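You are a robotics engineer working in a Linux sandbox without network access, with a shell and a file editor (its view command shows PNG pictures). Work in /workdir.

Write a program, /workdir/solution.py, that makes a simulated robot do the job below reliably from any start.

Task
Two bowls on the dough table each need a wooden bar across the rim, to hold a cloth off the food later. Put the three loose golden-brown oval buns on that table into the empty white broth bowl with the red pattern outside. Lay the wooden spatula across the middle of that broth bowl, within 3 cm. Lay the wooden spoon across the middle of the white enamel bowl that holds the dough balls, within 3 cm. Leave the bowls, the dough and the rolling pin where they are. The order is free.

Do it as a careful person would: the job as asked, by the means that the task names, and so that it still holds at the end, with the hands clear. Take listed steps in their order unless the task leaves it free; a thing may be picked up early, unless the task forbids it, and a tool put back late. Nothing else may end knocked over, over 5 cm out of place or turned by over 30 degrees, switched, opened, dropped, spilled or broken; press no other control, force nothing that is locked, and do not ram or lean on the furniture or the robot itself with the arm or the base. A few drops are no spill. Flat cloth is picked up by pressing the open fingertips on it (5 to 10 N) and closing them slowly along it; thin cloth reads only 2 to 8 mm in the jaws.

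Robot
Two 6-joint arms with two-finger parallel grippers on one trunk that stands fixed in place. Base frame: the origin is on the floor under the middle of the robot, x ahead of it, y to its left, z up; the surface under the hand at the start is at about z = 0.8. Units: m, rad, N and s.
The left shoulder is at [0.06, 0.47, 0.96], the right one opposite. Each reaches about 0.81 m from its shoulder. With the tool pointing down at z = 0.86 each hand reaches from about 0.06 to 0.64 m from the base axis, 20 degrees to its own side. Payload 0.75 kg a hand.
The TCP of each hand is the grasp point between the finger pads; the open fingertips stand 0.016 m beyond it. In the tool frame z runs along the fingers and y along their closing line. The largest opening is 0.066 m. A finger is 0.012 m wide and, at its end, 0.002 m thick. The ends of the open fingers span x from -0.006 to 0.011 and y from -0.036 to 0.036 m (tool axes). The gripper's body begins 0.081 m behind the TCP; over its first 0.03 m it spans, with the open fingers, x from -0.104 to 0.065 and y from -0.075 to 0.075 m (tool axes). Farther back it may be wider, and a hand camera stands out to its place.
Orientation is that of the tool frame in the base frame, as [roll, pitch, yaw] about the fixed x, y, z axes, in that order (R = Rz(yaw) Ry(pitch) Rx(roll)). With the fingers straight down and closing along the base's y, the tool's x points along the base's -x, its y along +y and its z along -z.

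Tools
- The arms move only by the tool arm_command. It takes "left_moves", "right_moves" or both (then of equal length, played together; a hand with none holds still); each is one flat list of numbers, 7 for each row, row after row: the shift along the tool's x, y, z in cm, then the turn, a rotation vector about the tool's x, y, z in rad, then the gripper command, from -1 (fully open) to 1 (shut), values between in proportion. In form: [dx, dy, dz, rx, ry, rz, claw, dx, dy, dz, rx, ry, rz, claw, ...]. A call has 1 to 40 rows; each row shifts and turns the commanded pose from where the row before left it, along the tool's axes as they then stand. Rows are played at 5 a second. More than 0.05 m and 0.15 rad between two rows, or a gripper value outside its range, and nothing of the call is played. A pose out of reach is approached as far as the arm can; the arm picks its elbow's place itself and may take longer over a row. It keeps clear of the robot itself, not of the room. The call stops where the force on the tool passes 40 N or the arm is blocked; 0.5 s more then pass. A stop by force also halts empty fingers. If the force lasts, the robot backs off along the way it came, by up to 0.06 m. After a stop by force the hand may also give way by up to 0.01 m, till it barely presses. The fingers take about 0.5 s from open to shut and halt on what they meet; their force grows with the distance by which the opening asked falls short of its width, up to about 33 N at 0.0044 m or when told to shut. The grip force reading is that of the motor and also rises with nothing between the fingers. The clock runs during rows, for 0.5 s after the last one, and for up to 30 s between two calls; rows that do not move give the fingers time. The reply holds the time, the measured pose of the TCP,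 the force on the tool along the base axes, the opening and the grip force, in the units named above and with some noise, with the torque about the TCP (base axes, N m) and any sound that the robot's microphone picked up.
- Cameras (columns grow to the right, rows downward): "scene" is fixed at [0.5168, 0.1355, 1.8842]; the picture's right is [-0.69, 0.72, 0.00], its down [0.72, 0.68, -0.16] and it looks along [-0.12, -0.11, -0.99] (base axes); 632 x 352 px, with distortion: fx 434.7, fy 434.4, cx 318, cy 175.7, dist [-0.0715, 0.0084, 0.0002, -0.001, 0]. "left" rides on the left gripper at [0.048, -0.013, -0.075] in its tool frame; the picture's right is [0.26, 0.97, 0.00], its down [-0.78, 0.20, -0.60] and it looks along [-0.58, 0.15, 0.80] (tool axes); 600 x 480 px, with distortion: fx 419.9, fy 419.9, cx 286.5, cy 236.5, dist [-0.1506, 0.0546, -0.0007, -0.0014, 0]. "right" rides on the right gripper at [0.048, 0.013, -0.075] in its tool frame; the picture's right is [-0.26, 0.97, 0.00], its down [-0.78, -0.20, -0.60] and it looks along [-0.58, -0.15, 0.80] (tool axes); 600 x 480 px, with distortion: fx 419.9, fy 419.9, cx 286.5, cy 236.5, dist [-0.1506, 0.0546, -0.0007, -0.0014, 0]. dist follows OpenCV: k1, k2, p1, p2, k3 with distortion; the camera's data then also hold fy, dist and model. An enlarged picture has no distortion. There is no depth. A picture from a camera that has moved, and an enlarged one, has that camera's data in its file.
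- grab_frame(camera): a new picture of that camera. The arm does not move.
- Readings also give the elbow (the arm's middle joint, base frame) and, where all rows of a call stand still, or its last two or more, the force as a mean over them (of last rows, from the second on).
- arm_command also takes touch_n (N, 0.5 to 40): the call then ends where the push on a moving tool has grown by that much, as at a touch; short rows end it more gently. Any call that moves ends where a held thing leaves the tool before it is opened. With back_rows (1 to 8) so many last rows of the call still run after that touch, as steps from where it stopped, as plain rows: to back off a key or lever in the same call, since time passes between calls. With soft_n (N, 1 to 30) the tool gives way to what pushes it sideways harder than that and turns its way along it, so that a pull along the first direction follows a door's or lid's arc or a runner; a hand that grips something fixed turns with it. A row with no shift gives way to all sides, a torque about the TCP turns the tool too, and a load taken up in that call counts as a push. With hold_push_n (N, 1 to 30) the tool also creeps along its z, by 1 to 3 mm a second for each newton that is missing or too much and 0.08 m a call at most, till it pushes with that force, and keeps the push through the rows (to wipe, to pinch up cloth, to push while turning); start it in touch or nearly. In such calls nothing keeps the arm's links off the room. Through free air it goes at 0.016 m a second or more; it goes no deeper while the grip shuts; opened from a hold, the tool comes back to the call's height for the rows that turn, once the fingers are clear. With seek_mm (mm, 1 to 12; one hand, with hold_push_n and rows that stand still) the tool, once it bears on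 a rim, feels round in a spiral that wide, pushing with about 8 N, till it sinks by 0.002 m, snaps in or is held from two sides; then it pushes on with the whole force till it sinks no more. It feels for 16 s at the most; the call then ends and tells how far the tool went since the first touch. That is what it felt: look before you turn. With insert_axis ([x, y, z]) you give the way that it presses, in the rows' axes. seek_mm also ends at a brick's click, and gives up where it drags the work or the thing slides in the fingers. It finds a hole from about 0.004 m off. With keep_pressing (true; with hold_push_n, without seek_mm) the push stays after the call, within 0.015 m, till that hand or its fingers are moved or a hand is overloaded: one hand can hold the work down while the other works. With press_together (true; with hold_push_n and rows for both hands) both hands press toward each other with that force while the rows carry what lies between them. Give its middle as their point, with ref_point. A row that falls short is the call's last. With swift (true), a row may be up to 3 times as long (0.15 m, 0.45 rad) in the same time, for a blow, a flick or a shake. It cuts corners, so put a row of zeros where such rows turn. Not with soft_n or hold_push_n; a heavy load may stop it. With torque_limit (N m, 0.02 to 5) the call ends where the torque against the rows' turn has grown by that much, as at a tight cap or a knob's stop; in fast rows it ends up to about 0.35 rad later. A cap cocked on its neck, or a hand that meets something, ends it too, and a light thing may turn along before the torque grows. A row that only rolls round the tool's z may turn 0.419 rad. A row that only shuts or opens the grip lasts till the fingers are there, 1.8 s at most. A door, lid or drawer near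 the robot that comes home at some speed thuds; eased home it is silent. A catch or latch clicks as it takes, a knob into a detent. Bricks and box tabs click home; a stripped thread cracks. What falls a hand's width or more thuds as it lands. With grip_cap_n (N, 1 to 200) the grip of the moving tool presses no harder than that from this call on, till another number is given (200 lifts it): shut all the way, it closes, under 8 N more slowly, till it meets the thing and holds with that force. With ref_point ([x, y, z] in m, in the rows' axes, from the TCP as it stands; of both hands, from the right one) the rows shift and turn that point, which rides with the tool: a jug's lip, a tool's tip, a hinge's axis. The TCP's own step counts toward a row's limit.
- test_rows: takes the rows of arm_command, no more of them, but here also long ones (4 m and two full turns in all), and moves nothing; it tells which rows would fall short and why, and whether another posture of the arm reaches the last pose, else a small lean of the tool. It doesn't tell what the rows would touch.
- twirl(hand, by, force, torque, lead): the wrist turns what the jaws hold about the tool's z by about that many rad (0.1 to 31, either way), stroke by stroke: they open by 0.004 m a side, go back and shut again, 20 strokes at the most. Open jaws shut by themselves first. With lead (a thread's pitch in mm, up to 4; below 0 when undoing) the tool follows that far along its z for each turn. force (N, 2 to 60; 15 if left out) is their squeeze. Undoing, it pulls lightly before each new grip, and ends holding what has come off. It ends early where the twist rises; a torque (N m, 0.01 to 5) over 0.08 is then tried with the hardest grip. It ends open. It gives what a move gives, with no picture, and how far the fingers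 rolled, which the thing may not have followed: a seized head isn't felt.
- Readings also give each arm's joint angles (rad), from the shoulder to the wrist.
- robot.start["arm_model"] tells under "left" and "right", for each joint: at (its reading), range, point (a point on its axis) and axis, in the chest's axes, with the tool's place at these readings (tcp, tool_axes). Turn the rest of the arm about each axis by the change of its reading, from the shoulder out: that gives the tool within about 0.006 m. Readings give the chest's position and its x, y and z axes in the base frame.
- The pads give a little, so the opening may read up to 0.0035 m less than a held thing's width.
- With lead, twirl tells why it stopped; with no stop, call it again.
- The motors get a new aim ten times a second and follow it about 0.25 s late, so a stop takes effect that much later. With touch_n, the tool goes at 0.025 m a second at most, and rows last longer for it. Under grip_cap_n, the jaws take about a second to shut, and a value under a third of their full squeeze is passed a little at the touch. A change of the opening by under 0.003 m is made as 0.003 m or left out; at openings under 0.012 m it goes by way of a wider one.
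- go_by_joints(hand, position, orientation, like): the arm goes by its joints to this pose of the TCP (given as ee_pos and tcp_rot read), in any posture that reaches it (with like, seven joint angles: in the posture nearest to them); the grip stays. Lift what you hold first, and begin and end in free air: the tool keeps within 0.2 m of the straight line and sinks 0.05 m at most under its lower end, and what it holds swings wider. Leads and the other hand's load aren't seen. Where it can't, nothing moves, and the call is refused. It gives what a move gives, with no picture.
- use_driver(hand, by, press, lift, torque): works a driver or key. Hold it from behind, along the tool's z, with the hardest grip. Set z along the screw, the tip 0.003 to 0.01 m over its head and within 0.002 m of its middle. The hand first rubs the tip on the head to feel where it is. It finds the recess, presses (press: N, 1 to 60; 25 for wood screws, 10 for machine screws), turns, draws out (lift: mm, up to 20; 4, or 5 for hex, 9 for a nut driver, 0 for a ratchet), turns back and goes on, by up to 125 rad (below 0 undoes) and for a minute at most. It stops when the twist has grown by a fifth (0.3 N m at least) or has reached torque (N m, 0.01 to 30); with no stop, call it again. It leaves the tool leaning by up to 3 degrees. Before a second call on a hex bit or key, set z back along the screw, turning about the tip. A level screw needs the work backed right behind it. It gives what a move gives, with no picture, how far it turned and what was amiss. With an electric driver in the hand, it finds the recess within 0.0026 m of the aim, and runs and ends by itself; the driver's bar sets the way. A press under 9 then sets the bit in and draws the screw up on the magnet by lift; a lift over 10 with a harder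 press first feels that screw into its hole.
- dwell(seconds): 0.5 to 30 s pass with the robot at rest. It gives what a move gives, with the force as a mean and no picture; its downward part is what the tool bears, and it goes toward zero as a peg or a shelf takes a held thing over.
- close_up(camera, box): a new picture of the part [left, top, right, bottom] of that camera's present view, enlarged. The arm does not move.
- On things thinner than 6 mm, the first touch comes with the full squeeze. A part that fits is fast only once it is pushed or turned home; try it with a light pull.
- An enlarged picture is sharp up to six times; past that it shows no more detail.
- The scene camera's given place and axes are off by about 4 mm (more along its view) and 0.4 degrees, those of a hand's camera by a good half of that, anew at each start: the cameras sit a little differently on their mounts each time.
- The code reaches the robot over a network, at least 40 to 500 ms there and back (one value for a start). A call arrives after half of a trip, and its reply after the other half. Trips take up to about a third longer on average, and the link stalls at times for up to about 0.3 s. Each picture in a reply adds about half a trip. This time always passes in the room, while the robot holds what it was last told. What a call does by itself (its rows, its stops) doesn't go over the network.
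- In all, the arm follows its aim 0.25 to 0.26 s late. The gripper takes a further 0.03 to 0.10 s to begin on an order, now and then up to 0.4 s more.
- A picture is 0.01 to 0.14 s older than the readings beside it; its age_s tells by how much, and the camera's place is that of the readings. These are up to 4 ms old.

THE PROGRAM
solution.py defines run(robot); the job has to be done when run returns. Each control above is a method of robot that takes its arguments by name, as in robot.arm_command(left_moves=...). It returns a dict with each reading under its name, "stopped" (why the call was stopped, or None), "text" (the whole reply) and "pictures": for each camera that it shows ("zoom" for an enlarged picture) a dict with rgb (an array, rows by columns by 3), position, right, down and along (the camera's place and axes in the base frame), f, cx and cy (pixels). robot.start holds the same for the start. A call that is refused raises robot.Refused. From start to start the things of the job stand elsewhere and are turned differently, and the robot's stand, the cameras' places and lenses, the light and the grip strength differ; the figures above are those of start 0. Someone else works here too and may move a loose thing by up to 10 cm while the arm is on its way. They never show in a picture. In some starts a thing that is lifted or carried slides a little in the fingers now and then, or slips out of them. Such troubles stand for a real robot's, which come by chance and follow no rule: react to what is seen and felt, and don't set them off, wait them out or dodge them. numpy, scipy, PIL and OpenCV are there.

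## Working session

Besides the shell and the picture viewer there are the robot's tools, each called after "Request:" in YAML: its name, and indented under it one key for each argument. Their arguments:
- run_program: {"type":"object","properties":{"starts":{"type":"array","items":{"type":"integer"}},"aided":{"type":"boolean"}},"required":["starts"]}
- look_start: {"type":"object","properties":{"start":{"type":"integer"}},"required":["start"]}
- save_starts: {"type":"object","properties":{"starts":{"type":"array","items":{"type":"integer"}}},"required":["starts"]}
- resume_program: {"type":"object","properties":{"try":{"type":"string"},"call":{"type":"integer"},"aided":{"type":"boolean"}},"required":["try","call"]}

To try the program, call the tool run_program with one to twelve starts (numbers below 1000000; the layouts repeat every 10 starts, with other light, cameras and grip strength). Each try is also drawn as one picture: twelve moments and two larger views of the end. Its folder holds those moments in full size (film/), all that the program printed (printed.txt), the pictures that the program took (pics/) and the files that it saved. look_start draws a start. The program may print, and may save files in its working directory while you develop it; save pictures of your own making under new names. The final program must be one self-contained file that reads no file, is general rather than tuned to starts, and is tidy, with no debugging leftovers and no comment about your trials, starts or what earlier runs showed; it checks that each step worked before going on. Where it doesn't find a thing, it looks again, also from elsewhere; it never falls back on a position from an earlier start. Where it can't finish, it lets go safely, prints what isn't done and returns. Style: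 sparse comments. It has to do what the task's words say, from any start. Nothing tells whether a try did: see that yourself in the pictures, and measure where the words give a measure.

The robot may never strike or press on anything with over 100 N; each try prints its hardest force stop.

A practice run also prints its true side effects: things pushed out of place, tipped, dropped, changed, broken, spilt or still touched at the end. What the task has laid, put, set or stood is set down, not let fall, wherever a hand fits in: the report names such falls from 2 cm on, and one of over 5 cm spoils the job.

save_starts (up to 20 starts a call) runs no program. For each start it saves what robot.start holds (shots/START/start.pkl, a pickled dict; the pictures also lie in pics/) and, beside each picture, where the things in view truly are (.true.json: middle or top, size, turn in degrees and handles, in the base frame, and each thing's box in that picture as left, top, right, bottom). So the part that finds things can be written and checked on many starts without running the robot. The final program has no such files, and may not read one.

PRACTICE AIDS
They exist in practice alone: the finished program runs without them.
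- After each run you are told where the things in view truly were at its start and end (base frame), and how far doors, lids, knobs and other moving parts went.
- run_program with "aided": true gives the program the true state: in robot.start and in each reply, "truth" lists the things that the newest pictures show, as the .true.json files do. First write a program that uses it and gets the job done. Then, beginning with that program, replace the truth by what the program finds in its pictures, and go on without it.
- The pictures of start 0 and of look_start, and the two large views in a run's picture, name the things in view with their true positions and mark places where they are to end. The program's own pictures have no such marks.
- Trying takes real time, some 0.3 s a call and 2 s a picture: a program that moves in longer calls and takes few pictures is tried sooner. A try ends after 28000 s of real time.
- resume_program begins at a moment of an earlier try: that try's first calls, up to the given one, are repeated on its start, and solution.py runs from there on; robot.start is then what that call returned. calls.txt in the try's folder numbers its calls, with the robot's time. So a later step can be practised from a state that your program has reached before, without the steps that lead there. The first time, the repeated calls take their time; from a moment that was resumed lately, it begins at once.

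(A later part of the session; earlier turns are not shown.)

```bash
cd /workdir/w; cat main.py
```

```text
"""Puts three buns into the broth bowl, then lays the spatula and the spoon across the two bowls.

Places are reckoned as the scene camera sees them; the hand cameras tell how far the arms are off from that.
"""
from collections import namedtuple
from itertools import product

import cv2
import numpy as np
from scipy.cluster.vq import kmeans2
from scipy.spatial.transform import Rotation

TABLE = 0.80
AREA = (0.26, 0.80, -0.58, 0.58)
UP = np.array([0.0, 0.0, 1.0])

BROTH, ENAMEL = "broth bowl", "enamel bowl"
RIM = {BROTH: (0.0785, 0.873), ENAMEL: (0.107, 0.870)}  # radius, height
BOWL_OF = {"spatula": BROTH, "spoon": ENAMEL}
HALF_WIDTH_MM = {  # along the utensil, from the handle's end to the head
    "spoon": [(-150, 2), (-147, 5.8), (-60, 5.8), (60, 5.1), (66, 6.5), (75, 15), (82, 20), (95, 23.5),
              (110, 24.4), (125, 22.7), (136, 18.5), (145, 11), (149.5, 2)],
    "spatula": [(-149, 2), (-145, 7.5), (-135, 9.5), (-125, 8.7), (-113, 6), (0, 5.3), (71, 5.3), (79, 9),
                (99, 29), (144, 29.5), (147.5, 15), (148.5, 1)],
}
HALF_LENGTH = 0.15
HANDLE_RADIUS = 0.006
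BALANCE = 0.028  # from a utensil's middle toward its head
HEAD_INWARD = {"spatula": 0.007, "spoon": 0.003}  # the rim bears the head, not the neck
BUNS = 3
BUN_HALF = np.array([0.0245, 0.0195, 0.0145])
CAP_AREA = 1.25e-3
BUN_GRIP_N = 4.5

OPEN = 0.066
TIP = 0.016
WRIST = 0.2
REACH = 0.56  # shoulder to wrist, well short of the stretched arm
SLACK = 0.02  # lost in the joints when they turn from lowering to lifting
CARRY = 0.917

Plan = namedtuple("Plan", "cost hand point axes")


class Retry(Exception):
    """This attempt is off; look again and start the step anew."""


# Geometry

def turn(yaw):
    return Rotation.from_euler("z", yaw).as_matrix()


def heading(yaw):
    return np.array([np.cos(yaw), np.sin(yaw), 0.0])


def wrap(angle):
    return (angle + np.pi) % (2 * np.pi) - np.pi


def apart(a, b):
    return np.linalg.norm(np.asarray(a)[..., :2] - np.asarray(b)[..., :2], axis=-1)


def degrees(first, last, step):
    return np.radians(np.arange(first, last + step / 2, step))


def tool_axes(yaw, lean):
    """Fingers down and leaning toward the heading yaw, closing level across it."""
    return Rotation.from_euler("yz", [-lean, yaw]).as_matrix() @ np.diag([-1.0, 1.0, -1.0])


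def frame(pose):
    return Rotation.from_euler("xyz", pose[3:]).as_matrix()


def along(pose, offsets):
    return pose[:3] + np.multiply.outer(offsets, frame(pose)[:, 0])


def length_of(pose):
    return along(pose, np.linspace(-HALF_LENGTH, HALF_LENGTH, 31))


def around(point, half):
    return point[0] - half, point[0] + half, point[1] - half, point[1] + half


def plane(area, z, step):
    x, y = np.meshgrid(np.arange(*area[:2], step), np.arange(*area[2:], step), indexing="ij")
    return np.stack([x, y, np.full_like(x, z)], -1)


def outline(name, step=0.004):
    """Points round a thing's edge and their outward normals, in its own frame."""
    if name in RIM:
        normals = np.array([heading(yaw) for yaw in degrees(0, 357, 3)])
        return normals * RIM[name][0], normals
    side = np.array(HALF_WIDTH_MM[name]) / 1000
    loop = np.vstack([side * [1, -1], side[::-1], side[:1] * [1, -1]])
    run = np.r_[0, np.cumsum(np.linalg.norm(np.diff(loop, axis=0), axis=1))]
    at = np.arange(0, run[-1], step)
    points = np.c_[np.interp(at, run, loop[:, 0]), np.interp(at, run, loop[:, 1]), 0 * at]
    normals = np.cross(np.roll(points, -1, 0) - np.roll(points, 1, 0), UP)
    return points, normals / np.linalg.norm(normals, axis=1, keepdims=True)


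def gripper_points(opening):
    """Points on the outside of the fingers and of the body, in the tool frame."""
    fingers = [(0.002 + x * (0.008 + 0.16 * d), y * (opening / 2 + t * (0.003 + 0.36 * d)), TIP - d)
               for d in np.linspace(0, 0.097, 10) for x in (-1, 1) for y in (-1, 1) for t in (0, 1)]
    body = product(np.linspace(-0.104, 0.065, 7), np.linspace(-0.075, 0.075, 7), (-0.081, -0.11))
    return np.array(fingers + list(body))


def bun_underside():
    return np.array([BUN_HALF * (np.sin(tilt) * heading(yaw) - np.cos(tilt) * UP)
                     for tilt, yaw in product(degrees(15, 90, 25), degrees(0, 330, 30))])


def bowl_gap(points, name, middle):
    """Rough distance of points from a bowl's wall."""
    radius, top = RIM[name]
    depth = np.clip(top - points[..., 2], 0, top - TABLE) / (top - TABLE)
    wall = radius + 0.002 - 0.04 * depth ** 2
    return np.hypot(apart(points, middle) - wall, np.maximum(points[..., 2] - top, 0)) - 0.003


def broth_floor(radius):
    """The height of the broth bowl's inside at this distance from its middle."""
    return TABLE + 0.008 + 0.065 * np.clip((radius - 0.028) / 0.048, 0, 1) ** 1.6


# Seeing

class View:
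    """One picture with its camera."""

    def __init__(self, picture, offset=0.0):
        self.eye = np.array(picture["position"], float) - offset
        self.axes = np.array([picture["right"], picture["down"], picture["along"]], float)
        self.focal = np.array([picture["f"], picture.get("fy", picture["f"])])
        self.middle = np.array([picture["cx"], picture["cy"]])
        self.dist = np.array(picture.get("dist", np.zeros(5)), float)
        self.rgb = cv2.GaussianBlur(np.asarray(picture["rgb"], np.float32), (0, 0), 0.7)
        self.size = np.array(self.rgb.shape[1::-1])
        red, green, blue = cv2.split(self.rgb)
        self.wood = red - blue
        self.white = 1.5 * blue - 0.5 * red
        self.yellow = np.log((green + 15) / (blue + 15))
        self.orange = self.yellow + 2 * np.log((red + 15) / (green + 15)) + green / 300

    def project(self, points):
        q = (np.asarray(points, float) - self.eye) @ self.axes.T
        xy = q[..., :2] / np.maximum(q[..., 2:], 1e-3)
        x, y = xy[..., 0], xy[..., 1]
        r2 = np.minimum(x * x + y * y, 2.0)
        k1, k2, p1, p2, k3 = self.dist
        k = 1 + r2 * (k1 + r2 * (k2 + r2 * k3))
        bent = [x * k + 2 * p1 * x * y + p2 * (r2 + 2 * x * x), y * k + p1 * (r2 + 2 * y * y) + 2 * p2 * x * y]
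        return np.stack(bent, -1) * self.focal + self.middle

    def sample(self, layer, points):
        """The layer's values at a 2-D array of points; NaN outside the picture."""
        uv = np.clip(self.project(points), -9, 9999).astype(np.float32)
        return cv2.remap(layer, uv[..., 0], uv[..., 1], cv2.INTER_LINEAR, borderValue=(np.nan,) * 3)

    def at_height(self, point, z):
        return self.eye + (point - self.eye) * (z - self.eye[2]) / (point[2] - self.eye[2])


def with_double_angle(vectors, weight):
    """Level vectors, and the same with their angles doubled, which match an edge of either sign."""
    x, y = vectors[..., 0], vectors[..., 1]
    return np.stack([x, y, weight * (x * x - y * y), weight * 2 * x * y], -1).astype(np.float32)


def sweep(view, name, z, area=AREA, count=1, step=0.003):
    """The likeliest level poses of a thing's outline in the area, at height z."""
    points, normals = outline(name)
    margin = int(np.abs(points).max() / step) + 4
    grid = plane(np.add(area, np.array([-1, 1, -1, 1]) * margin * step), z, step)
    flat = cv2.GaussianBlur(view.sample(view.white if name in RIM else view.wood, grid), (5, 5), 0.8)
    fall = -np.nan_to_num(np.stack(np.gradient(flat), -1))
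    fall /= np.linalg.norm(fall, axis=-1, keepdims=True) + (8 if name in RIM else 3)
    unsigned = 0.0 if name in RIM else 0.8
    fall = with_double_angle(fall, unsigned)
    inner = grid[margin:-margin, margin:-margin]
    peaks = []
    for yaw in [0.0] if name in RIM else degrees(0, 357.5, 2.5):
        cells = np.round(points @ turn(yaw).T / step).astype(int)[:, :2]
        low = cells.min(0)
        stencil = np.zeros((*(cells.max(0) + 1 - low), 4), np.float32)
        np.add.at(stencil, tuple((cells - low).T), with_double_angle(normals @ turn(yaw).T, unsigned))
        score = cv2.matchTemplate(fall, stencil, cv2.TM_CCORR)[margin + low[0]:, margin + low[1]:]
        score = score[:inner.shape[0], :inner.shape[1]].copy()
        for _ in range(count):
            _, top, _, (col, row) = cv2.minMaxLoc(score)
            peaks.append((top, np.r_[inner[row, col], 0, 0, yaw]))
            cv2.circle(score, (col, row), 25, -1e3, -1)
    poses = []
    for _, pose in sorted(peaks, key=lambda peak: -peak[0]):
        if all(apart(pose, other) > 0.06 for other in poses):
            poses.append(pose)
    return poses[:count]


def support(view, name, poses, gap=0.0025):
    """For each pose, the share of the thing's outline that edges in the picture bear out."""
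    points, normals = outline(name)
    turns = Rotation.from_euler("xyz", poses[:, 3:]).as_matrix().transpose(0, 2, 1)
    inner, outer = (view.sample(view.rgb, (points + side * gap * normals) @ turns + poses[:, None, :3])
                    for side in (-1, 1))
    step = inner - outer
    if name in RIM:
        edge = (1.5 * step[..., 2] - 0.5 * step[..., 0]) / 50
    else:
        grain = np.linalg.norm(inner - np.roll(inner, 1, axis=1), axis=-1)
        edge = np.maximum((step[..., 0] - step[..., 2]) / 20, (np.linalg.norm(step, axis=-1) - grain) / 25)
    dark = (inner[..., 0] < 120) & (inner[..., 0] - inner[..., 2] < 30)
    return np.where(dark, 0, np.nan_to_num(np.tanh(edge))).mean(1)


def fit(view, name, pose, spread):
    """Refines a pose within the given spread along and about its own axes; returns it with its support."""
    spread = np.array(spread, float)
    step = np.array([0.003] * 3 + [0.02] * 3)
    for gap in (0.0035, 0.0025, 0.002):
        counts = np.ceil(spread / step - 1e-6)
        moves = np.array(list(product(*[np.arange(-n, n + 1) for n in counts]))) * step
        poses = pose + np.c_[moves[:, :3] @ frame(pose).T, moves[:, 3:]]
        score = support(view, name, poses, gap)
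        pose = poses[score.argmax()]
        spread, step = np.minimum(spread, step), step / 3
    return pose, score.max()


def handle_near(view, guess, yaw, step=0.0005):
    """A handle's two edges near a point: the point moved onto its axis, its width and how clear they are."""
    across = np.arange(-0.06, 0.06, step)
    best = (guess, 0.0, 0.0)
    for skew in degrees(-12, 12, 1):
        side = heading(yaw + skew + np.pi / 2)
        strip = guess + np.linspace(-0.035, 0.035, 29)[:, None, None] * heading(yaw + skew) + across[:, None] * side
        shade = view.sample(view.yellow, strip)
        rise = np.nan_to_num(np.tanh((shade[:, 4:] - shade[:, :-4]) / 0.25)).mean(0)
        for cells in range(14, 36):
            pair = np.sqrt(np.maximum(rise[:-cells], 0) * np.maximum(-rise[cells:], 0))
            if pair.max() > best[2]:
                best = (guess + (across[pair.argmax() + 2] + cells * step / 2) * side, cells * step, pair.max())
    return best


def bun_caps(view, area=AREA, step=0.001):
    """The buns' orange caps as (pose, area as a share of one whole cap, or NaN if the picture cuts it off)."""
    grid = plane(area, TABLE + 0.018, step)
    wood = view.orange[(view.wood > 35) & (view.yellow < 0.5)]
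    flat = view.sample(view.orange, grid) - (np.median(wood) if wood.size > 1000 else 1.17)
    mask = (np.nan_to_num(flat) > 0.42).astype(np.uint8)
    mask = cv2.morphologyEx(mask, cv2.MORPH_OPEN, cv2.getStructuringElement(cv2.MORPH_ELLIPSE, (15, 15)))
    border = cv2.dilate(np.isnan(flat).astype(np.uint8), np.ones((5, 5)))
    count, labels = cv2.connectedComponents(mask)
    caps = []
    for blob in (labels == k for k in range(1, count)):
        points = grid[blob]
        size = len(points) * step ** 2 / CAP_AREA
        if np.percentile(flat[blob], 80) < 0.55 or not 0.35 < size < 3.6:
            continue
        parts = int(size / 1.15 + 0.5) if size > 1.7 else 1
        _, part_of = kmeans2(points[:, :2], parts, minit="++", seed=0)
        for part in (points[part_of == k] for k in range(parts)):
            _, axes = np.linalg.eigh(np.cov(part[:, :2].T))
            ray = part.mean(0) - view.eye
            stretch = np.hypot(1, 0.6 * np.hypot(*ray[:2]) / ray[2])  # of the dome's far half, seen at a slant
            middle = part.mean(0) - 0.0085 * (stretch - 1) * heading(np.arctan2(ray[1], ray[0]))
            pose = np.r_[middle, 0, 0, np.arctan2(axes[1, 1], axes[0, 1])]
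            caps.append((pose, np.nan if border[blob].any() else size / parts * 2 / (1 + stretch)))
    return caps


class Filling:
    """What lies in the broth bowl, as heights round its middle."""
    STEP, HALF = 0.001, 0.08

    def __init__(self, view, bowl):
        grid = plane(around(bowl, self.HALF), TABLE + 0.028, self.STEP)
        radius = apart(grid, bowl)
        seen = apart(grid, view.at_height(bowl, TABLE + 0.028)) < RIM[BROTH][0] - 0.002
        mask = ((view.sample(view.yellow, grid) > 0.3) & seen & (radius < 0.07)).astype(np.uint8)
        mask = cv2.morphologyEx(mask, cv2.MORPH_OPEN, np.ones((5, 5)))
        self.cover = mask.sum() * self.STEP ** 2 / (np.pi * BUN_HALF[0] * BUN_HALF[1])
        self.count = int(np.searchsorted([0.45, 1.5, 2.5], self.cover))
        inward = np.minimum(cv2.distanceTransform(mask, cv2.DIST_L2, 3) * self.STEP / BUN_HALF[1], 1)
        dome = BUN_HALF[2] * (1 + np.sqrt(1 - (1 - inward) ** 2))
        self.tops = np.where(mask, broth_floor(radius - 0.012) + dome, 0)

    def height(self, offsets, margin):
        cells = np.clip((offsets[..., :2] + self.HALF) / self.STEP, 0, len(self.tops) - 2).astype(int)
        return np.maximum(self.tops[cells[..., 0], cells[..., 1]], broth_floor(apart(offsets, 0 * UP) + margin))


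# Moving

class Hand:
    def __init__(self, job, side):
        self.job, self.side = job, side
        start = job.robot.start
        self.shoulder = np.add(start["arm_model"][side]["point"][1], start["chest position"])
        self.opening = OPEN
        self.least_width = 0.0  # of what it holds
        self.taken_at = None
        self.parked = False

    @property
    def place(self):
        return np.array(self.job.state[self.side + "_ee_pos"]) - self.job.offset

    @property
    def axes(self):
        return Rotation.from_euler("xyz", self.job.state[self.side + "_tcp_rot"]).as_matrix()

    @property
    def width(self):
        return self.job.state[self.side + "_grip_width"]

    def bearing(self, point):
        return np.arctan2(*(point[:2] - self.shoulder[:2])[::-1])

    def reaches(self, axes, *points):
        for point in points:
            wrist = point - WRIST * axes[:, 2]
            twist = wrap(np.arctan2(-axes[0, 1], axes[1, 1]) - self.bearing(wrist))
            if np.linalg.norm(wrist - self.shoulder) > REACH or apart(wrist, self.shoulder) < 0.15 or abs(twist) > 1.7:
                return False
        return True

    def rows(self, point, axes, speed, rest):
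        """An eased straight path from the present pose, then some rows at rest."""
        shift, start = point - self.place, self.axes
        spin = Rotation.from_matrix(start.T @ axes).as_rotvec()
< truncated lines 345-445 >
...high = np.clip(uv.max(0), low + 40, self.scene.size)
        box = [int(x) for x in (*low, *high)]
        return View(self.robot.close_up(camera="scene", box=box)["pictures"]["zoom"])

    def other_views(self):
        """More looks at the table: close-ups, then the hand cameras from above."""
        for y in (-0.33, 0.0, 0.33):
            yield self.zoom(np.array([0.48, y, TABLE]), 0.25)
        for hand, share in product(self.hands, (0.25, 0.85)):
            hand.go(np.array([0.24, share * hand.shoulder[1], 1.06]), tool_axes(0, 0))
            view = hand.look()
            hand.park()
            yield view

    def survey(self):
        for hand in self.hands:
            hand.park()
        self.scene = self.look()
        for name, (_, top) in RIM.items():
            pose, share = fit(self.scene, name, sweep(self.scene, name, top)[0], [0.004, 0.004, 0, 0, 0, 0])
            print("bowl", name, pose[:3], share)  #DEV
            self.bowls[name] = pose[:3]
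        self.buns = self.loose_buns(self.scene)
        print("buns", *[bun[[0, 1, 5]] for bun in self.buns])  #DEV

    def bowl_stayed(self, name):
        """Checks a bowl's place by what the arm leaves visible of its rim, and updates it if it has been moved."""
        view, old = self.look(), np.r_[self.bowls[name], 0, 0, 0]
        _, old_share = fit(view, name, old, [0.004, 0.004, 0, 0, 0, 0])
        pose, share = fit(view, name, sweep(view, name, old[2], around(old, 0.13))[0], [0.004, 0.004, 0, 0, 0, 0])
        print("bowl check", pose[:3], share, "old", old[:3], old_share)  #DEV
        if apart(pose, old) > 0.008 and share > max(0.25, 1.4 * old_share):
            self.bowls[name] = pose[:3]
            return False
        return True

    def clearance(self, point, axes, opening, spare=None):
        """The least gap between the gripper and the things round it, bar the spared one."""
        points = point + gripper_points(opening) @ axes.T
        gaps = [bowl_gap(points, name, middle).min() for name, middle in self.bowls.items()]
        for bun in self.buns:
            if spare is None or apart(bun, spare) > 0.02:
                gaps.append(np.linalg.norm(points - bun[:3], axis=1).min() - BUN_HALF[0])
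        return min(gaps)

    # Buns

    def loose_buns(self, view, area=AREA):
        radius, top = RIM[BROTH]
        return [pose for pose, _ in bun_caps(view, area) if apart(pose, self.bowls[BROTH]) > 0.06
                and apart(view.at_height(pose[:3], top), self.bowls[BROTH]) > radius]

    def plan_bun_grasp(self, hand, bun):
        plans = []
        for yaw, lean in product(degrees(-180, 172.5, 7.5), degrees(0, 35, 5)):
            axes = tool_axes(yaw, lean)
            point = np.r_[bun[:2], TABLE + BUN_HALF[2]] - 0.006 * axes[:, 2]
            if hand.reaches(axes, point, point - 0.13 * axes[:, 2]):
                gap = min(self.clearance(point, axes, OPEN, bun), 0.018)
                cost = np.sin(yaw - bun[5]) ** 2 + 2 * lean + 0.15 * abs(wrap(yaw - hand.bearing(bun))) - 150 * gap
                plans.append((cost, gap, yaw, lean, Plan(cost, hand, point, axes)))
        print("bun plan", bun, hand.side, min(plans)[:2] if plans else None, np.degrees(min(plans)[2:4]) if plans else None)  #DEV
        return min(plans)[-1] if plans else None

    def sight_bun(self, hand, guess, slack):
        """The bun's middle from the hand camera; its apparent size gives the distance."""
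        view = hand.look()
        caps = bun_caps(view, around(guess, 0.08), 0.0005)
        if not caps:
            raise Retry("the bun is not where it was")
        pose, size = min(caps, key=lambda cap: apart(cap[0], guess))
        middle = view.eye + (pose[:3] - view.eye) / np.sqrt(np.nan_to_num(size, nan=1.0)) - 0.004 * UP
        print("sight bun", middle, size, np.degrees(pose[5]), "guess", guess, "offset", self.offset)  #DEV
        if apart(middle, guess) > slack:
            raise Retry("the bun has been moved")
        return np.r_[middle[:2], guess[2]]

    def pick_bun(self, plan, bun):
        hand, axes, way = plan.hand, plan.axes, plan.axes[:, 2]
        middle = np.r_[bun[:2], TABLE + BUN_HALF[2]]
        hand.opening = OPEN
        hand.go(middle - 0.13 * way + 0.02 * axes[:, 0] + 0.02 * UP, axes)
        hand.sink(middle - 0.085 * way + 0.02 * axes[:, 0], axes, within=0.008)
        middle = self.sight_bun(hand, middle, 0.04)
        hand.sink(middle - 0.045 * way + 0.005 * axes[:, 0], axes, within=0.004)
        middle = self.sight_bun(hand, middle, 0.012)
        point = middle - 0.006 * way - 0.002 * axes[:, 0]
        hand.sink(point + 0.012 * UP, axes, 0.06)
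        hand.lower(point[2], 0.006)
        hand.look()  #DEV
        hand.take(BUN_GRIP_N, 0.022)
        if apart(middle, bun) + np.linalg.norm(self.offset) < 0.04:
            self.offsets.append(self.offset + np.r_[middle[:2] - bun[:2], 0])
            self.offset = np.mean(self.offsets, axis=0)
        hand.rise(hand.place - way * (CARRY - hand.place[2]) / -way[2])

    def plan_serving(self, hand, filling):
        """The pose, relative to the broth bowl, that sets the held bun lowest and leaves room for the rest."""
        bowl = self.bowls[BROTH]
        bearing = hand.bearing(bowl)
        spots = plane(around(0 * UP, 0.032), 0.0, 0.004).reshape(-1, 3)
        plans = []
        for twist, lean in product(degrees(-75, 75, 15), degrees(0, 30, 5)):
            axes = tool_axes(bearing + twist, lean)
            way = axes[:, 2]
            load = bun_underside() @ turn(bearing + twist).T
            gripper = gripper_points(hand.width + 0.01) @ axes.T - 0.006 * way
            z = np.maximum((filling.height(spots[:, None] + load, 0.0) - load[:, 2]).max(1),
                           (filling.height(spots[:, None] + gripper, 0.005) - gripper[:, 2]).max(1))
            room = 0.5 * np.minimum(apart(spots, 0 * UP), 0.02) if filling.count < BUNS - 1 else 0.0
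            costs = z - room + 0.01 * lean + 0.002 * abs(twist)
            for k in np.argsort(costs)[:40]:
                point = spots[k] + (z[k] - bowl[2]) * UP - 0.006 * way
                if hand.reaches(axes, bowl + spots[k] + 0.03 * UP - 0.006 * way):
                    plans.append((costs[k], len(plans), twist, lean, Plan(costs[k], hand, point, axes)))
                    break
        if not plans:
            raise Retry("the broth bowl is out of reach")
        print("serve plan", min(plans)[-1].point, np.degrees(min(plans)[2:4]), "cover", filling.cover)  #DEV
        return min(plans)[-1]

    def carry_bun(self, hand, point, axes):
        """Level to the point, round the bowl of dough rather than over it."""
        path = np.linspace(hand.place, point, 21)
        near = path[apart(path, self.bowls[ENAMEL]).argmin()]
        gap = apart(near, self.bowls[ENAMEL])
        if gap < 0.145 and min(apart(near, hand.place), apart(near, point)) > 0.04:
            hand.go(near + np.r_[near[:2] - self.bowls[ENAMEL][:2], 0] * (0.155 / gap - 1), speed=0.12)
        hand.go(point, axes, 0.12)

    def serve_bun(self, hand, filling):
        for _ in range(4):
            plan = self.plan_serving(hand, filling)
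            point = self.bowls[BROTH] + plan.point
            self.carry_bun(hand, np.r_[point[:2], CARRY], plan.axes)
            hand.sink(np.r_[point[:2], RIM[BROTH][1] + 0.028], plan.axes, within=0.004)
            if self.bowl_stayed(BROTH):
                break
            hand.rise(np.r_[hand.place[:2], CARRY])
        else:
            raise Retry("the broth bowl keeps moving")
        hand.look()  #DEV
        if hand.lower(RIM[BROTH][1] + 0.004, 0.008, 0.005):
            raise Retry("something is in the way over the broth bowl")
        hand.lower(point[2] + 0.02, 0.004, 0.002) or hand.lower(point[2] - 0.003, 0.003, 0.0017)
        met = None  #DEV
        print("lowered", met, hand.place - point)  #DEV
        hand.look()  #DEV
        hand.release(0.01)

    def bun_step(self):
        """Serves one more bun; true when all are in the bowl."""
        filling = Filling(self.zoom(self.bowls[BROTH], 0.1), self.bowls[BROTH])
        print("filling", filling.cover)  #DEV
        if filling.count == BUNS or (self.served >= BUNS and not self.buns):
            return True
        hand = self.hands[0]
        self.buns = self.buns or next(filter(None, map(self.loose_buns, self.other_views())), [])
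        if not self.buns:
            raise Retry("a bun is not in sight")
        bun = min(self.buns, key=lambda pose: apart(pose, hand.shoulder))
        closer = self.loose_buns(self.zoom(bun[:3], 0.1), around(bun, 0.06))
        bun = min(closer, key=lambda pose: apart(pose, bun), default=bun)
        plan = self.plan_bun_grasp(hand, bun)
        if not plan:
            raise Retry("the bun is out of reach")
        self.pick_bun(plan, bun)
        self.serve_bun(hand, filling)
        self.served += 1

    # Utensils

    def find_utensil(self, name):
        guesses = sweep(self.scene, name, TABLE + HANDLE_RADIUS, count=3)
        for bowl, middle in self.bowls.items():
            guesses += sweep(self.scene, name, RIM[bowl][1] + HANDLE_RADIUS, around(middle, 0.07))
        guesses = [fit(self.scene, name, pose, [0.006, 0.003, 0, 0, 0, 0.02]) for pose in guesses]
        for guess, _ in sorted(guesses, key=lambda guess: -guess[1]):
            view = self.zoom(length_of(guess), 0.05)
            fits = {kind: fit(view, kind, guess, [0.012, 0.006, 0, 0, 0, 0.04]) for kind in BOWL_OF}
            print("find", name, guess[[0, 1, 2, 5]], _, {k: (f[0][[0, 1, 5]], round(float(f[1]), 2)) for k, f in fits.items()})  #DEV
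            pose, share = fits[name]
            if share > 0.7 and share == max(share for _, share in fits.values()):
                self.utensils[name] = pose
                return pose
        raise Retry(f"the {name} is not in sight")

    def plan_bar(self, name, pose):
        """Plans to take the utensil and to lay it; the second one's point is relative to the bowl."""
        bowl = self.bowls[BOWL_OF[name]]
        grasp = along(pose, BALANCE)
        others = [length_of(lay) for other, lay in self.utensils.items() if other != name]
        plans = []
        for hand, flip, lean in product(self.hands, (np.pi, 0.0), degrees(0, 37.5, 2.5)):
            axes = tool_axes(pose[5] + flip, lean)
            point = grasp - 0.011 * axes[:, 2]
            if not hand.reaches(axes, point, point + 0.03 * UP, point - 0.13 * axes[:, 2]):
                continue
            gap = min(self.clearance(point, axes, 0.045), 0.012)
            for yaw in degrees(-100, 100, 5):
                lay_axes = tool_axes(yaw, lean)
                spot = (BALANCE - HEAD_INWARD[name]) * heading(yaw - flip) + HANDLE_RADIUS * UP
                if not hand.reaches(lay_axes, bowl + spot + 0.04 * UP - 0.011 * lay_axes[:, 2]):
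                    continue
                bar = length_of(np.r_[bowl, 0, 0, yaw])
                gaps = [apart(bar, middle).min() - RIM[other][0]
                        for other, middle in self.bowls.items() if other != BOWL_OF[name]]
                gaps += [apart(bar[:, None], other).min() for other in others]
                cost = lean + 0.3 * abs(wrap(yaw - pose[5] - flip)) - 30 * min(*gaps, 0.06) - 150 * gap
                plans.append((cost, len(plans), lean, yaw, Plan(cost, hand, grasp, axes), Plan(cost, hand, spot, lay_axes)))
        if not plans:
            raise Retry(f"the {name} is out of reach")
        print("bar plan", np.degrees(min(plans)[2:4]))  #DEV
        return min(plans)[-2:]

    def sight_handle(self, hand, guess, yaw, slack):
        middle, width, clear = handle_near(hand.look(), guess, yaw)
        print("sight handle", middle, width, clear, "guess", guess, "offset", self.offset)  #DEV
        if clear < 0.28 or apart(middle, guess) > slack:
            raise Retry("the handle is not where it was")
        return middle

    def pick_utensil(self, plan, pose):
        """Takes the utensil; returns the way from the handle to the TCP."""
        hand, axes, way, grasp = plan.hand, plan.axes, plan.axes[:, 2], plan.point
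        hand.opening = 0.045
        hand.go(grasp - 0.13 * way + 0.03 * UP, axes)
        hand.sink(grasp - 0.08 * way, axes, within=0.008)
        grasp = self.sight_handle(hand, grasp, pose[5], 0.03)
        hand.sink(grasp - 0.045 * way, axes, within=0.004)
        grasp = self.sight_handle(hand, grasp, pose[5], 0.008)
        point = grasp - 0.011 * way - 0.003 * axes[:, 0]
        hand.sink(point + 0.012 * UP, axes, 0.06)
        met = hand.lower(point[2] - (0.008 if grasp[2] < TABLE + 0.02 else 0.0))
        print("lowered", met, hand.place - point)  #DEV
        hand.look()  #DEV
        hand.take(200, 0.004)
        held = hand.place - grasp
        hand.rise(hand.place - way * (CARRY + 0.015 - hand.place[2]) / -way[2])
        hand.look()  #DEV
        return held

    def lay(self, name, plan, held):
        hand, bowl = plan.hand, BOWL_OF[name]
        for _ in range(4):
            point = self.bowls[bowl] + plan.point + held
            hand.go(np.r_[point[:2], CARRY + 0.01], plan.axes, 0.12)
            hand.sink(point + 0.025 * UP, plan.axes, within=0.004)
            if self.bowl_stayed(bowl):
                break
            hand.rise(np.r_[hand.place[:2], CARRY + 0.015])
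        else:
            raise Retry(f"the {bowl} keeps moving")
        hand.look()  #DEV
        hand.sink(point + 0.012 * UP, plan.axes, 0.06)
        met = hand.lower(point[2] - 0.005, 0.003)
        print("lowered", met, hand.place - point)  #DEV
        hand.look()  #DEV
        hand.release(0.028)

    def utensil_step(self, name):
        """Lays the utensil unless it lies right already; true if it does."""
        pose = self.find_utensil(name)
        if pose[2] > TABLE + 0.05 and apart(pose, self.bowls[BOWL_OF[name]]) < 0.022:
            return True
        pick, lay = self.plan_bar(name, pose)
        held = self.pick_utensil(pick, pose)
        self.lay(name, lay, lay.axes @ pick.axes.T @ held)

    # The whole

    def let_go(self):
        for hand in self.hands:
            if hand.taken_at:
                hand.put_back()
            elif not hand.parked and hand.opening == 0:
                hand.release(0.03)

    def repeat(self, step, times, *arguments):
        for _ in range(times):
            try:
                self.let_go()
                self.survey()
                if step(*arguments):
                    return True
            except (Retry, self.robot.Refused) as why:
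                print("again:", why)
        return False

    def work(self):
        done = {"buns": self.repeat(self.bun_step, 10)}
        for name in BOWL_OF:
            done[name] = self.repeat(self.utensil_step, 6, name)
        self.repeat(lambda: True, 2)
        left = [name for name in done if not done[name]]
        print("Not done: " + ", ".join(left) if left else "Done.")


def run(robot):
    Job(robot).work()
```

```bash
cd /workdir/w; cat mk.sh lg.sh sm.py devtail.py ed.py; ls ../runs | tail -20
```

```text
#!/bin/bash
cd /workdir/w
if [ "$1" = final ]; then grep -v '#DEV' main.py > ../solution.py; else
python3 - <<'PY'
s=open('main.py').read()+open('devtail.py').read()
s=s.replace('\n_run = run\n','''\n_run = run
import builtins
_f = open('dev.txt', 'a')
def print(*a, **k):
    builtins.print(*a, **k, file=_f, flush=True)
    if a and str(a[0]).startswith(('again', 'Not done', 'Done')): builtins.print(*a, **k)
''')
open('../solution.py','w').write(s)
PY
fi
python3 -m py_compile ../solution.py && wc -l ../solution.py
#!/bin/bash
sed 's/array//g; s/; the commanded pose.*//; s/stopped in row/STOP/; s/the force on the tool changed by as much as was asked/touch/; s/([a-z]* hand)//; s/\(\.[0-9][0-9][0-9][0-9]\)[0-9]*/\1/g; s/  */ /g' /workdir/runs/$1/dev.txt | grep -v "grab_frame\|close_up" | cut -c1-${2:-170}
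"""one-line-per-event summary of an aided or unaided run"""
import sys,re,glob
from pv import *
for d in sorted(glob.glob('/workdir/runs/'+sys.argv[1]+'*'),key=lambda d:int(d.split('start')[-1])):
    L=open(d+'/dev.txt').read().split('\n'); print('==',d.split('/')[-1])
    last=None; o=[]
    for i,l in enumerate(L):
        m=re.match(r'\s+#(\d+) t=(\S+) (.) n=\d+ d=\d+ \[([^\]]*)\] F \[([^\]]*)\] w (\S+) (\S+)(.*)',l)
        if m:
            last=m
            if 'grip_cap' in l: o.append(f"\n take#{m[1]} z{vec(m[4])[2]:.3f} w{float(m[6])*1000:.0f} f{m[7]}")
            if 'stopped' in l or 'reach' in l or 'sound' in l: o.append(f" !!#{m[1]} {vec(m[4]).round(3)} {m[8][-110:]}")
        if l.startswith('again'): o.append('\n '+l[:90]+f' #{last[1]}')
        if l.startswith('lowered'): o.append(f" low {l.split()[1][0]} z{vec(last[4])[2]:.3f} {vec(l.split('[')[1])[2]*1000:+.0f} w{float(last[6])*1000:.0f}")
        if l.startswith('filling'): o.append(f" cover {vec(l)[0]:.2f}")
    print(''.join(o).lstrip('\n'))


_run = run
class _Log:
    def __init__(s, robot):
        s.r, s.start, s.Refused, s.n = robot, robot.start, robot.Refused, 0
        s.last = {}
    def __getattr__(s, name):
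        def call(**k):
            r = getattr(s.r, name)(**k); s.n += 1
            if name == 'arm_command':
                for h in ('left', 'right'):
                    if h + '_moves' in k:
                        m = np.reshape(k[h + '_moves'], (-1, 7))
                        print(f"  #{s.n} t={r['t']} {h[0]} n={len(m)} d={np.linalg.norm(m[:, :3].sum(0)) * 10:.0f}", np.array(r[h + '_ee_pos']), 'F', r[h + '_contact_force'],
                              'w', r[h + '_grip_width'], r[h + '_grip_force'], {a: b for a, b in k.items() if 'moves' not in a} or '', r['stopped'] or '',
                              *[l for l in r['text'].split('\n') if 'sound' in l or 'hear' in l or 'short' in l])
            else:
                print(f"  #{s.n} {name} {k.get('camera', '')}")
            for i, t in enumerate(r.get('truth', [])):
                if t['name'] in ('baursak', 'wooden spoon', 'wooden spatula', 'broth bowl', 'enamel bowl') and name != 'arm_command':
                    key = (t['name'], tuple(t['centre']))
                    if key not in s.last:
                        s.last[key] = 1
                        print('      TRUTH', t['name'], t['centre'], t.get('yaw'), 'tilt', t.get('tilt'), t.get('foot_top_z'))
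            return r
        return call
def run(robot):
    np.set_printoptions(precision=4, suppress=True, linewidth=250, legacy='1.25')
    _run(_Log(robot))
import sys
def sub(a,b,path='/workdir/w/main.py'):
    s=open(path).read()
    assert s.count(a)==1,(s.count(a),a[:80])
    open(path,'w').write(s.replace(a,b))
def block(start,end,new,path='/workdir/w/main.py'):
    s=open(path).read()
    assert s.count(start)==1,(s.count(start),start)
    i=s.index(start); j=s.index(end,i+len(start))
    open(path,'w').write(s[:i]+new+s[j:])
004_start19
004_start2
004_start3
004_start4
004_start5
005_start0
005_start1
005_start2
006_start3
007_start1
007_start2
007_start9
008_start20
008_start21
008_start23
008_start24
008_start25
008_start26
008_start27
008_start28
```

```bash
cd /workdir/w; sed -n 340,450p main.py; cat pv.py
```

```text
    def rows(self, point, axes, speed, rest):
        """An eased straight path from the present pose, then some rows at rest."""
        shift, start = point - self.place, self.axes
        spin = Rotation.from_matrix(start.T @ axes).as_rotvec()
        count = int(min(36, max(np.linalg.norm(shift) / (0.2 * speed), np.linalg.norm(spin) / 0.11) * 1.3 + 1))
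        shares = np.minimum(np.minimum(np.arange(count), np.arange(count)[::-1]) + 1.0, 2)
        rows, done = [], 0.0
        for share in np.r_[shares / shares.sum(), np.zeros(rest)]:
            now = start @ Rotation.from_rotvec(spin * done).as_matrix()
            rows += [*(now.T @ shift * share * 100), *(spin * share), 1 - 2 * self.opening / OPEN]
            done += share
        return [float(x) for x in rows]

    def go(self, point, axes=None, speed=0.2, rest=0, **options):
        self.parked = False
        rows = self.rows(point, self.axes if axes is None else axes, speed, rest)
        self.job.state = self.job.robot.arm_command(**{self.side + "_moves": rows}, **options)
        stopped = self.job.state["stopped"]
        if self.taken_at and (self.width < self.least_width or "left the tool" in (stopped or "")):
            self.taken_at = None
            raise Retry("it slipped out of the fingers")
        if stopped:
            raise Retry(f"the arm was stopped: {stopped}")

    def rise(self, point, speed=0.1):
        axes = self.axes
        self.go(point + SLACK * UP, axes, speed)
        for _ in range(2):
            if self.place[2] < point[2] - 0.006:
                self.go(point, axes, speed)

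    def sink(self, point, axes, speed=0.1, within=0.003):
        """Down to a point and never back up, so that the joints' slack stays on one side."""
        for _ in range(4):
            self.go(np.r_[point[:2], min(point[2], self.place[2])], axes, speed)
            if apart(self.place, point) < within and self.place[2] < point[2] + within:
                return

    def lower(self, z, step=0.004, give=0.003):
        """Straight down in short steps, to z or until the hand no longer follows; tells whether it met something."""
        lag = 0.0
        while self.place[2] > z + 0.001:
            before = self.place
            drop = min(step, before[2] - z)
            self.go(before - drop * UP, speed=0.03)
            lag = 0.5 * lag + drop - (before[2] - self.place[2])
            if lag > give:
                self.go(self.place + lag * UP, speed=0.03)
                return True
        return False

    def take(self, newtons, least_width):
        self.opening = 0.0
        self.go(self.place, rest=4, grip_cap_n=newtons)
        if self.width < least_width:
            raise Retry("the fingers missed it")
        self.least_width, self.taken_at = least_width, (self.place, self.axes)

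    def release(self, extra):
        self.taken_at = None
        self.opening = min(OPEN, self.width + extra)
        self.go(self.place, rest=2)
        self.rise(self.place - 0.08 * self.axes[:, 2])

    def put_back(self):
        point, axes = self.taken_at
        self.rise(np.r_[self.place[:2], max(CARRY, self.place[2])])
        self.go(np.r_[point[:2], CARRY], axes, 0.12)
        self.sink(point + 0.02 * UP, axes)
        self.lower(point[2], 0.003)
        self.release(0.02)

    def park(self):
        if self.parked:
            return
        if self.place[2] < 0.94:
            self.rise(np.r_[self.place[:2], 0.95] - 0.03 * heading(self.bearing(self.place)), 0.15)
        sign = np.sign(self.shoulder[1])
        self.opening = OPEN
        self.go(self.shoulder + [0.07, -0.17 * sign, 0.1], tool_axes(-0.9 * sign, 0))
        self.parked = True

    def look(self):
        return View(self.job.robot.grab_frame(camera=self.side)["pictures"][self.side], self.job.offset)


# The job

class Job:
    def __init__(self, robot):
        self.robot, self.state = robot, robot.start
        self.offset, self.offsets = np.zeros(3), []
        self.hands = [Hand(self, "left"), Hand(self, "right")]
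        self.scene = View(robot.start["pictures"]["scene"])
        self.bowls, self.utensils, self.buns, self.served = {}, {}, [], 0

    def look(self):
        return View(self.robot.grab_frame(camera="scene")["pictures"]["scene"])

    def zoom(self, points, margin):
        """A close-up of the scene camera round these points."""
        corners = np.reshape(points, (-1, 1, 3)) + margin * np.array([heading(yaw) for yaw in degrees(0, 315, 45)])
        uv = self.scene.project(corners.reshape(-1, 3))
        low = np.clip(uv.min(0), 0, self.scene.size - 40)
        high = np.clip(uv.max(0), low + 40, self.scene.size)
        box = [int(x) for x in (*low, *high)]
        return View(self.robot.close_up(camera="scene", box=box)["pictures"]["zoom"])

    def other_views(self):
        """More looks at the table: close-ups, then the hand cameras from above."""
        for y in (-0.33, 0.0, 0.33):
import json,glob,cv2,numpy as np,re,importlib,sys
import main as M
from lib import grid,save
np.set_printoptions(precision=4,suppress=True,linewidth=200,legacy='1.25')
def pics(run): return sorted(glob.glob(f'/workdir/runs/{run}/pics/*.png'))
def load(f):
    p=json.load(open(f[:-4]+'.json')); p['rgb']=cv2.imread(f)[:,:,::-1].copy(); return p
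def bycall(run):
    """dev.txt lines that follow each picture call, with the picture's file"""
    L=open(f'/workdir/runs/{run}/dev.txt').read().split('\n'); F=[f for f in pics(run) if '/000_' not in f]; out=[]
    for l in L:
        if re.match(r'\s+#\d+ (grab_frame|close_up)',l): out.append([F[len(out)],int(l.split()[0][1:]),[]])
        elif out: out[-1][2].append(l)
    return out
def draw(im,v,name,pose,e=None):
    P,_=M.outline(name); uv=v.project(P@M.frame(pose).T+pose[:3])
    if e is None: e=M.evidence(v,name,pose[None])[0]
    for u,x in zip(uv,e):
        if np.abs(u).max()<5000: cv2.circle(im,tuple(int(round(a)) for a in u),2,(0,0,255) if np.isnan(x) else (0,200,0) if x>0.4 else (255,0,0),-1)
def vec(s): return np.array([float(x) for x in re.findall(r'-?\d+\.?\d*(?:e-?\d+)?',s)])
def small(im,w=400,h=320):
    k=min(w/im.shape[1],h/im.shape[0]); r=cv2.resize(im,None,fx=k,fy=k,interpolation=cv2.INTER_AREA); o=np.zeros((h,w,3),np.uint8); o[:r.shape[0],:r.shape[1]]=r[:h,:w]; return o
```

```bash
cd /workdir/w; python3 sm.py 008 2>&1 | cut -c1-260
```

```text
== 008_start20
 cover 0.00
 take#15 z0.819 w36 f6.1 low N z0.827 -2 w36 cover 1.09
 take#57 z0.818 w41 f4.4 low N z0.844 -2 w41 cover 2.18
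 take#99 z0.818 w36 f6.0 low N z0.847 -2 w36 cover 3.02 low T z0.817 -0 w45
 take#143 z0.817 w10 f33.1 low T z0.887 -2 w10 low T z0.818 +0 w45
 take#183 z0.818 w10 f33.1 low T z0.887 -1 w10
== 008_start21
 cover 0.00
 take#16 z0.819 w37 f4.1 low N z0.828 -3 w37 cover 1.17
 take#59 z0.819 w38 f4.9 low N z0.843 -2 w37 cover 2.23
 take#101 z0.817 w36 f6.4 low N z0.843 -3 w36 cover 3.25
 again: the handle is not where it was #135 low T z0.817 -0 w44
 take#153 z0.816 w10 f32.0 low T z0.886 -3 w10
 again: the handle is not where it was #178
 again: the handle is not where it was #185
 again: the handle is not where it was #192
 again: the handle is not where it was #199 low T z0.820 +3 w46
 take#219 z0.820 w10 f32.2 low T z0.888 -2 w10
== 008_start23
 cover 0.00
 take#16 z0.819 w37 f4.2 low N z0.826 -2 w37 cover 1.09
 take#61 z0.819 w36 f3.4 low N z0.843 -3 w36 cover 2.08
 take#102 z0.818 w36 f4.9 low N z0.843 -3 w36 cover 3.09 low T z0.817 -0 w45
 take#146 z0.817 w10 f31.8 !!#147 [0.454 0.456 0.902]   stopped in row 7 (left hand): the held thing left the tool; the commanded pose is now the measured one
 again: it slipped out of the fingers #147 low T z0.817 -0 w45
 take#165 z0.817 w10 f31.7 low T z0.887 -3 w10
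 again: the handle is not where it was #192
 again: the handle is not where it was #200
 again: the handle is not where it was #208
 again: the handle is not where it was #216
 again: the handle is not where it was #224
 again: the handle is not where it was #232
== 008_start24
 cover 0.00
 take#15 z0.819 w35 f5.4 low N z0.830 +1 w35 cover 1.07
 take#58 z0.820 w38 f4.5 low N z0.841 +2 w38 cover 2.04
 take#101 z0.818 w36 f3.6 low N z0.853 +2 w36 cover 2.92 low T z0.819 +1 w44
 take#142 z0.819 w10 f28.5 low T z0.889 -2 w10 low T z0.819 +2 w45
 take#181 z0.819 w10 f27.8 low T z0.887 -1 w10
== 008_start25
 cover 0.00
 take#16 z0.819 w38 f5.9 low N z0.827 -3 w38 cover 1.13
 take#61 z0.818 w38 f6.1 low N z0.843 -3 w37 cover 2.32
 take#100 z0.818 w38 f4.4 low N z0.846 -3 w38 cover 3.29 low T z0.816 -1 w44
 take#143 z0.816 w10 f30.1 low T z0.886 -3 w10 low T z0.817 -0 w45
 take#184 z0.817 w10 f30.2 low T z0.886 -2 w10
== 008_start26
 cover 0.00
 take#15 z0.819 w37 f5.3 low N z0.829 +0 w37 cover 1.10
 take#61 z0.817 w37 f3.5 low N z0.843 -4 w37 cover 2.26
 take#102 z0.817 w39 f6.8 low N z0.849 +2 w38 cover 3.14 low T z0.817 -1 w44
 take#144 z0.817 w10 f33.0 low F z0.885 -5 w10 !!#176 [0.487 0.102 0.886] ar as the arm can: row 1 (row 1: the arm can't take that pose from this posture; short by 0.0 m and 0.052 rad) low T z0.819 +2 w44
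 take#196 z0.819 w10 f33.0 low T z0.889 -1 w10
== 008_start27
 cover 0.00
 take#15 z0.819 w37 f3.7 low N z0.825 -3 w36 cover 1.15
 take#61 z0.820 w38 f3.7 low N z0.846 -3 w37 cover 2.28
 take#99 z0.821 w45 f4.6 !!#100 [ 0.407 -0.03   0.84 ]   stopped in row 4 (left hand): the held thing left the tool; the commanded pose is now the measured one
 again: it slipped out of the fingers #100 cover 2.28
 take#117 z0.821 w43 f3.8 low N z0.858 +5 w43 cover 2.89
 again: the spatula is out of reach #139
 again: the spatula is not in sight #139
 again: the spatula is out of reach #139
 again: the spatula is out of reach #139
 again: the spatula is out of reach #139
 again: the spatula is out of reach #139
 again: the spoon is out of reach #139
 again: the spoon is out of reach #139 low T z0.819 +3 w44
 take#177 z0.819 w10 f32.9 low T z0.891 +2 w10
== 008_start28
 cover 0.00
 take#17 z0.819 w42 f4.7 low N z0.827 -2 w42 cover 1.11
 take#62 z0.819 w37 f2.8 low N z0.845 -3 w37 cover 2.14
 take#100 z0.817 w42 f4.6 low N z0.843 -4 w42 cover 3.06 low T z0.816 -1 w45
 take#145 z0.816 w10 f24.0 low F z0.884 -4 w10 low T z0.818 +1 w45
 take#180 z0.818 w10 f24.0 low T z0.893 +5 w10
```

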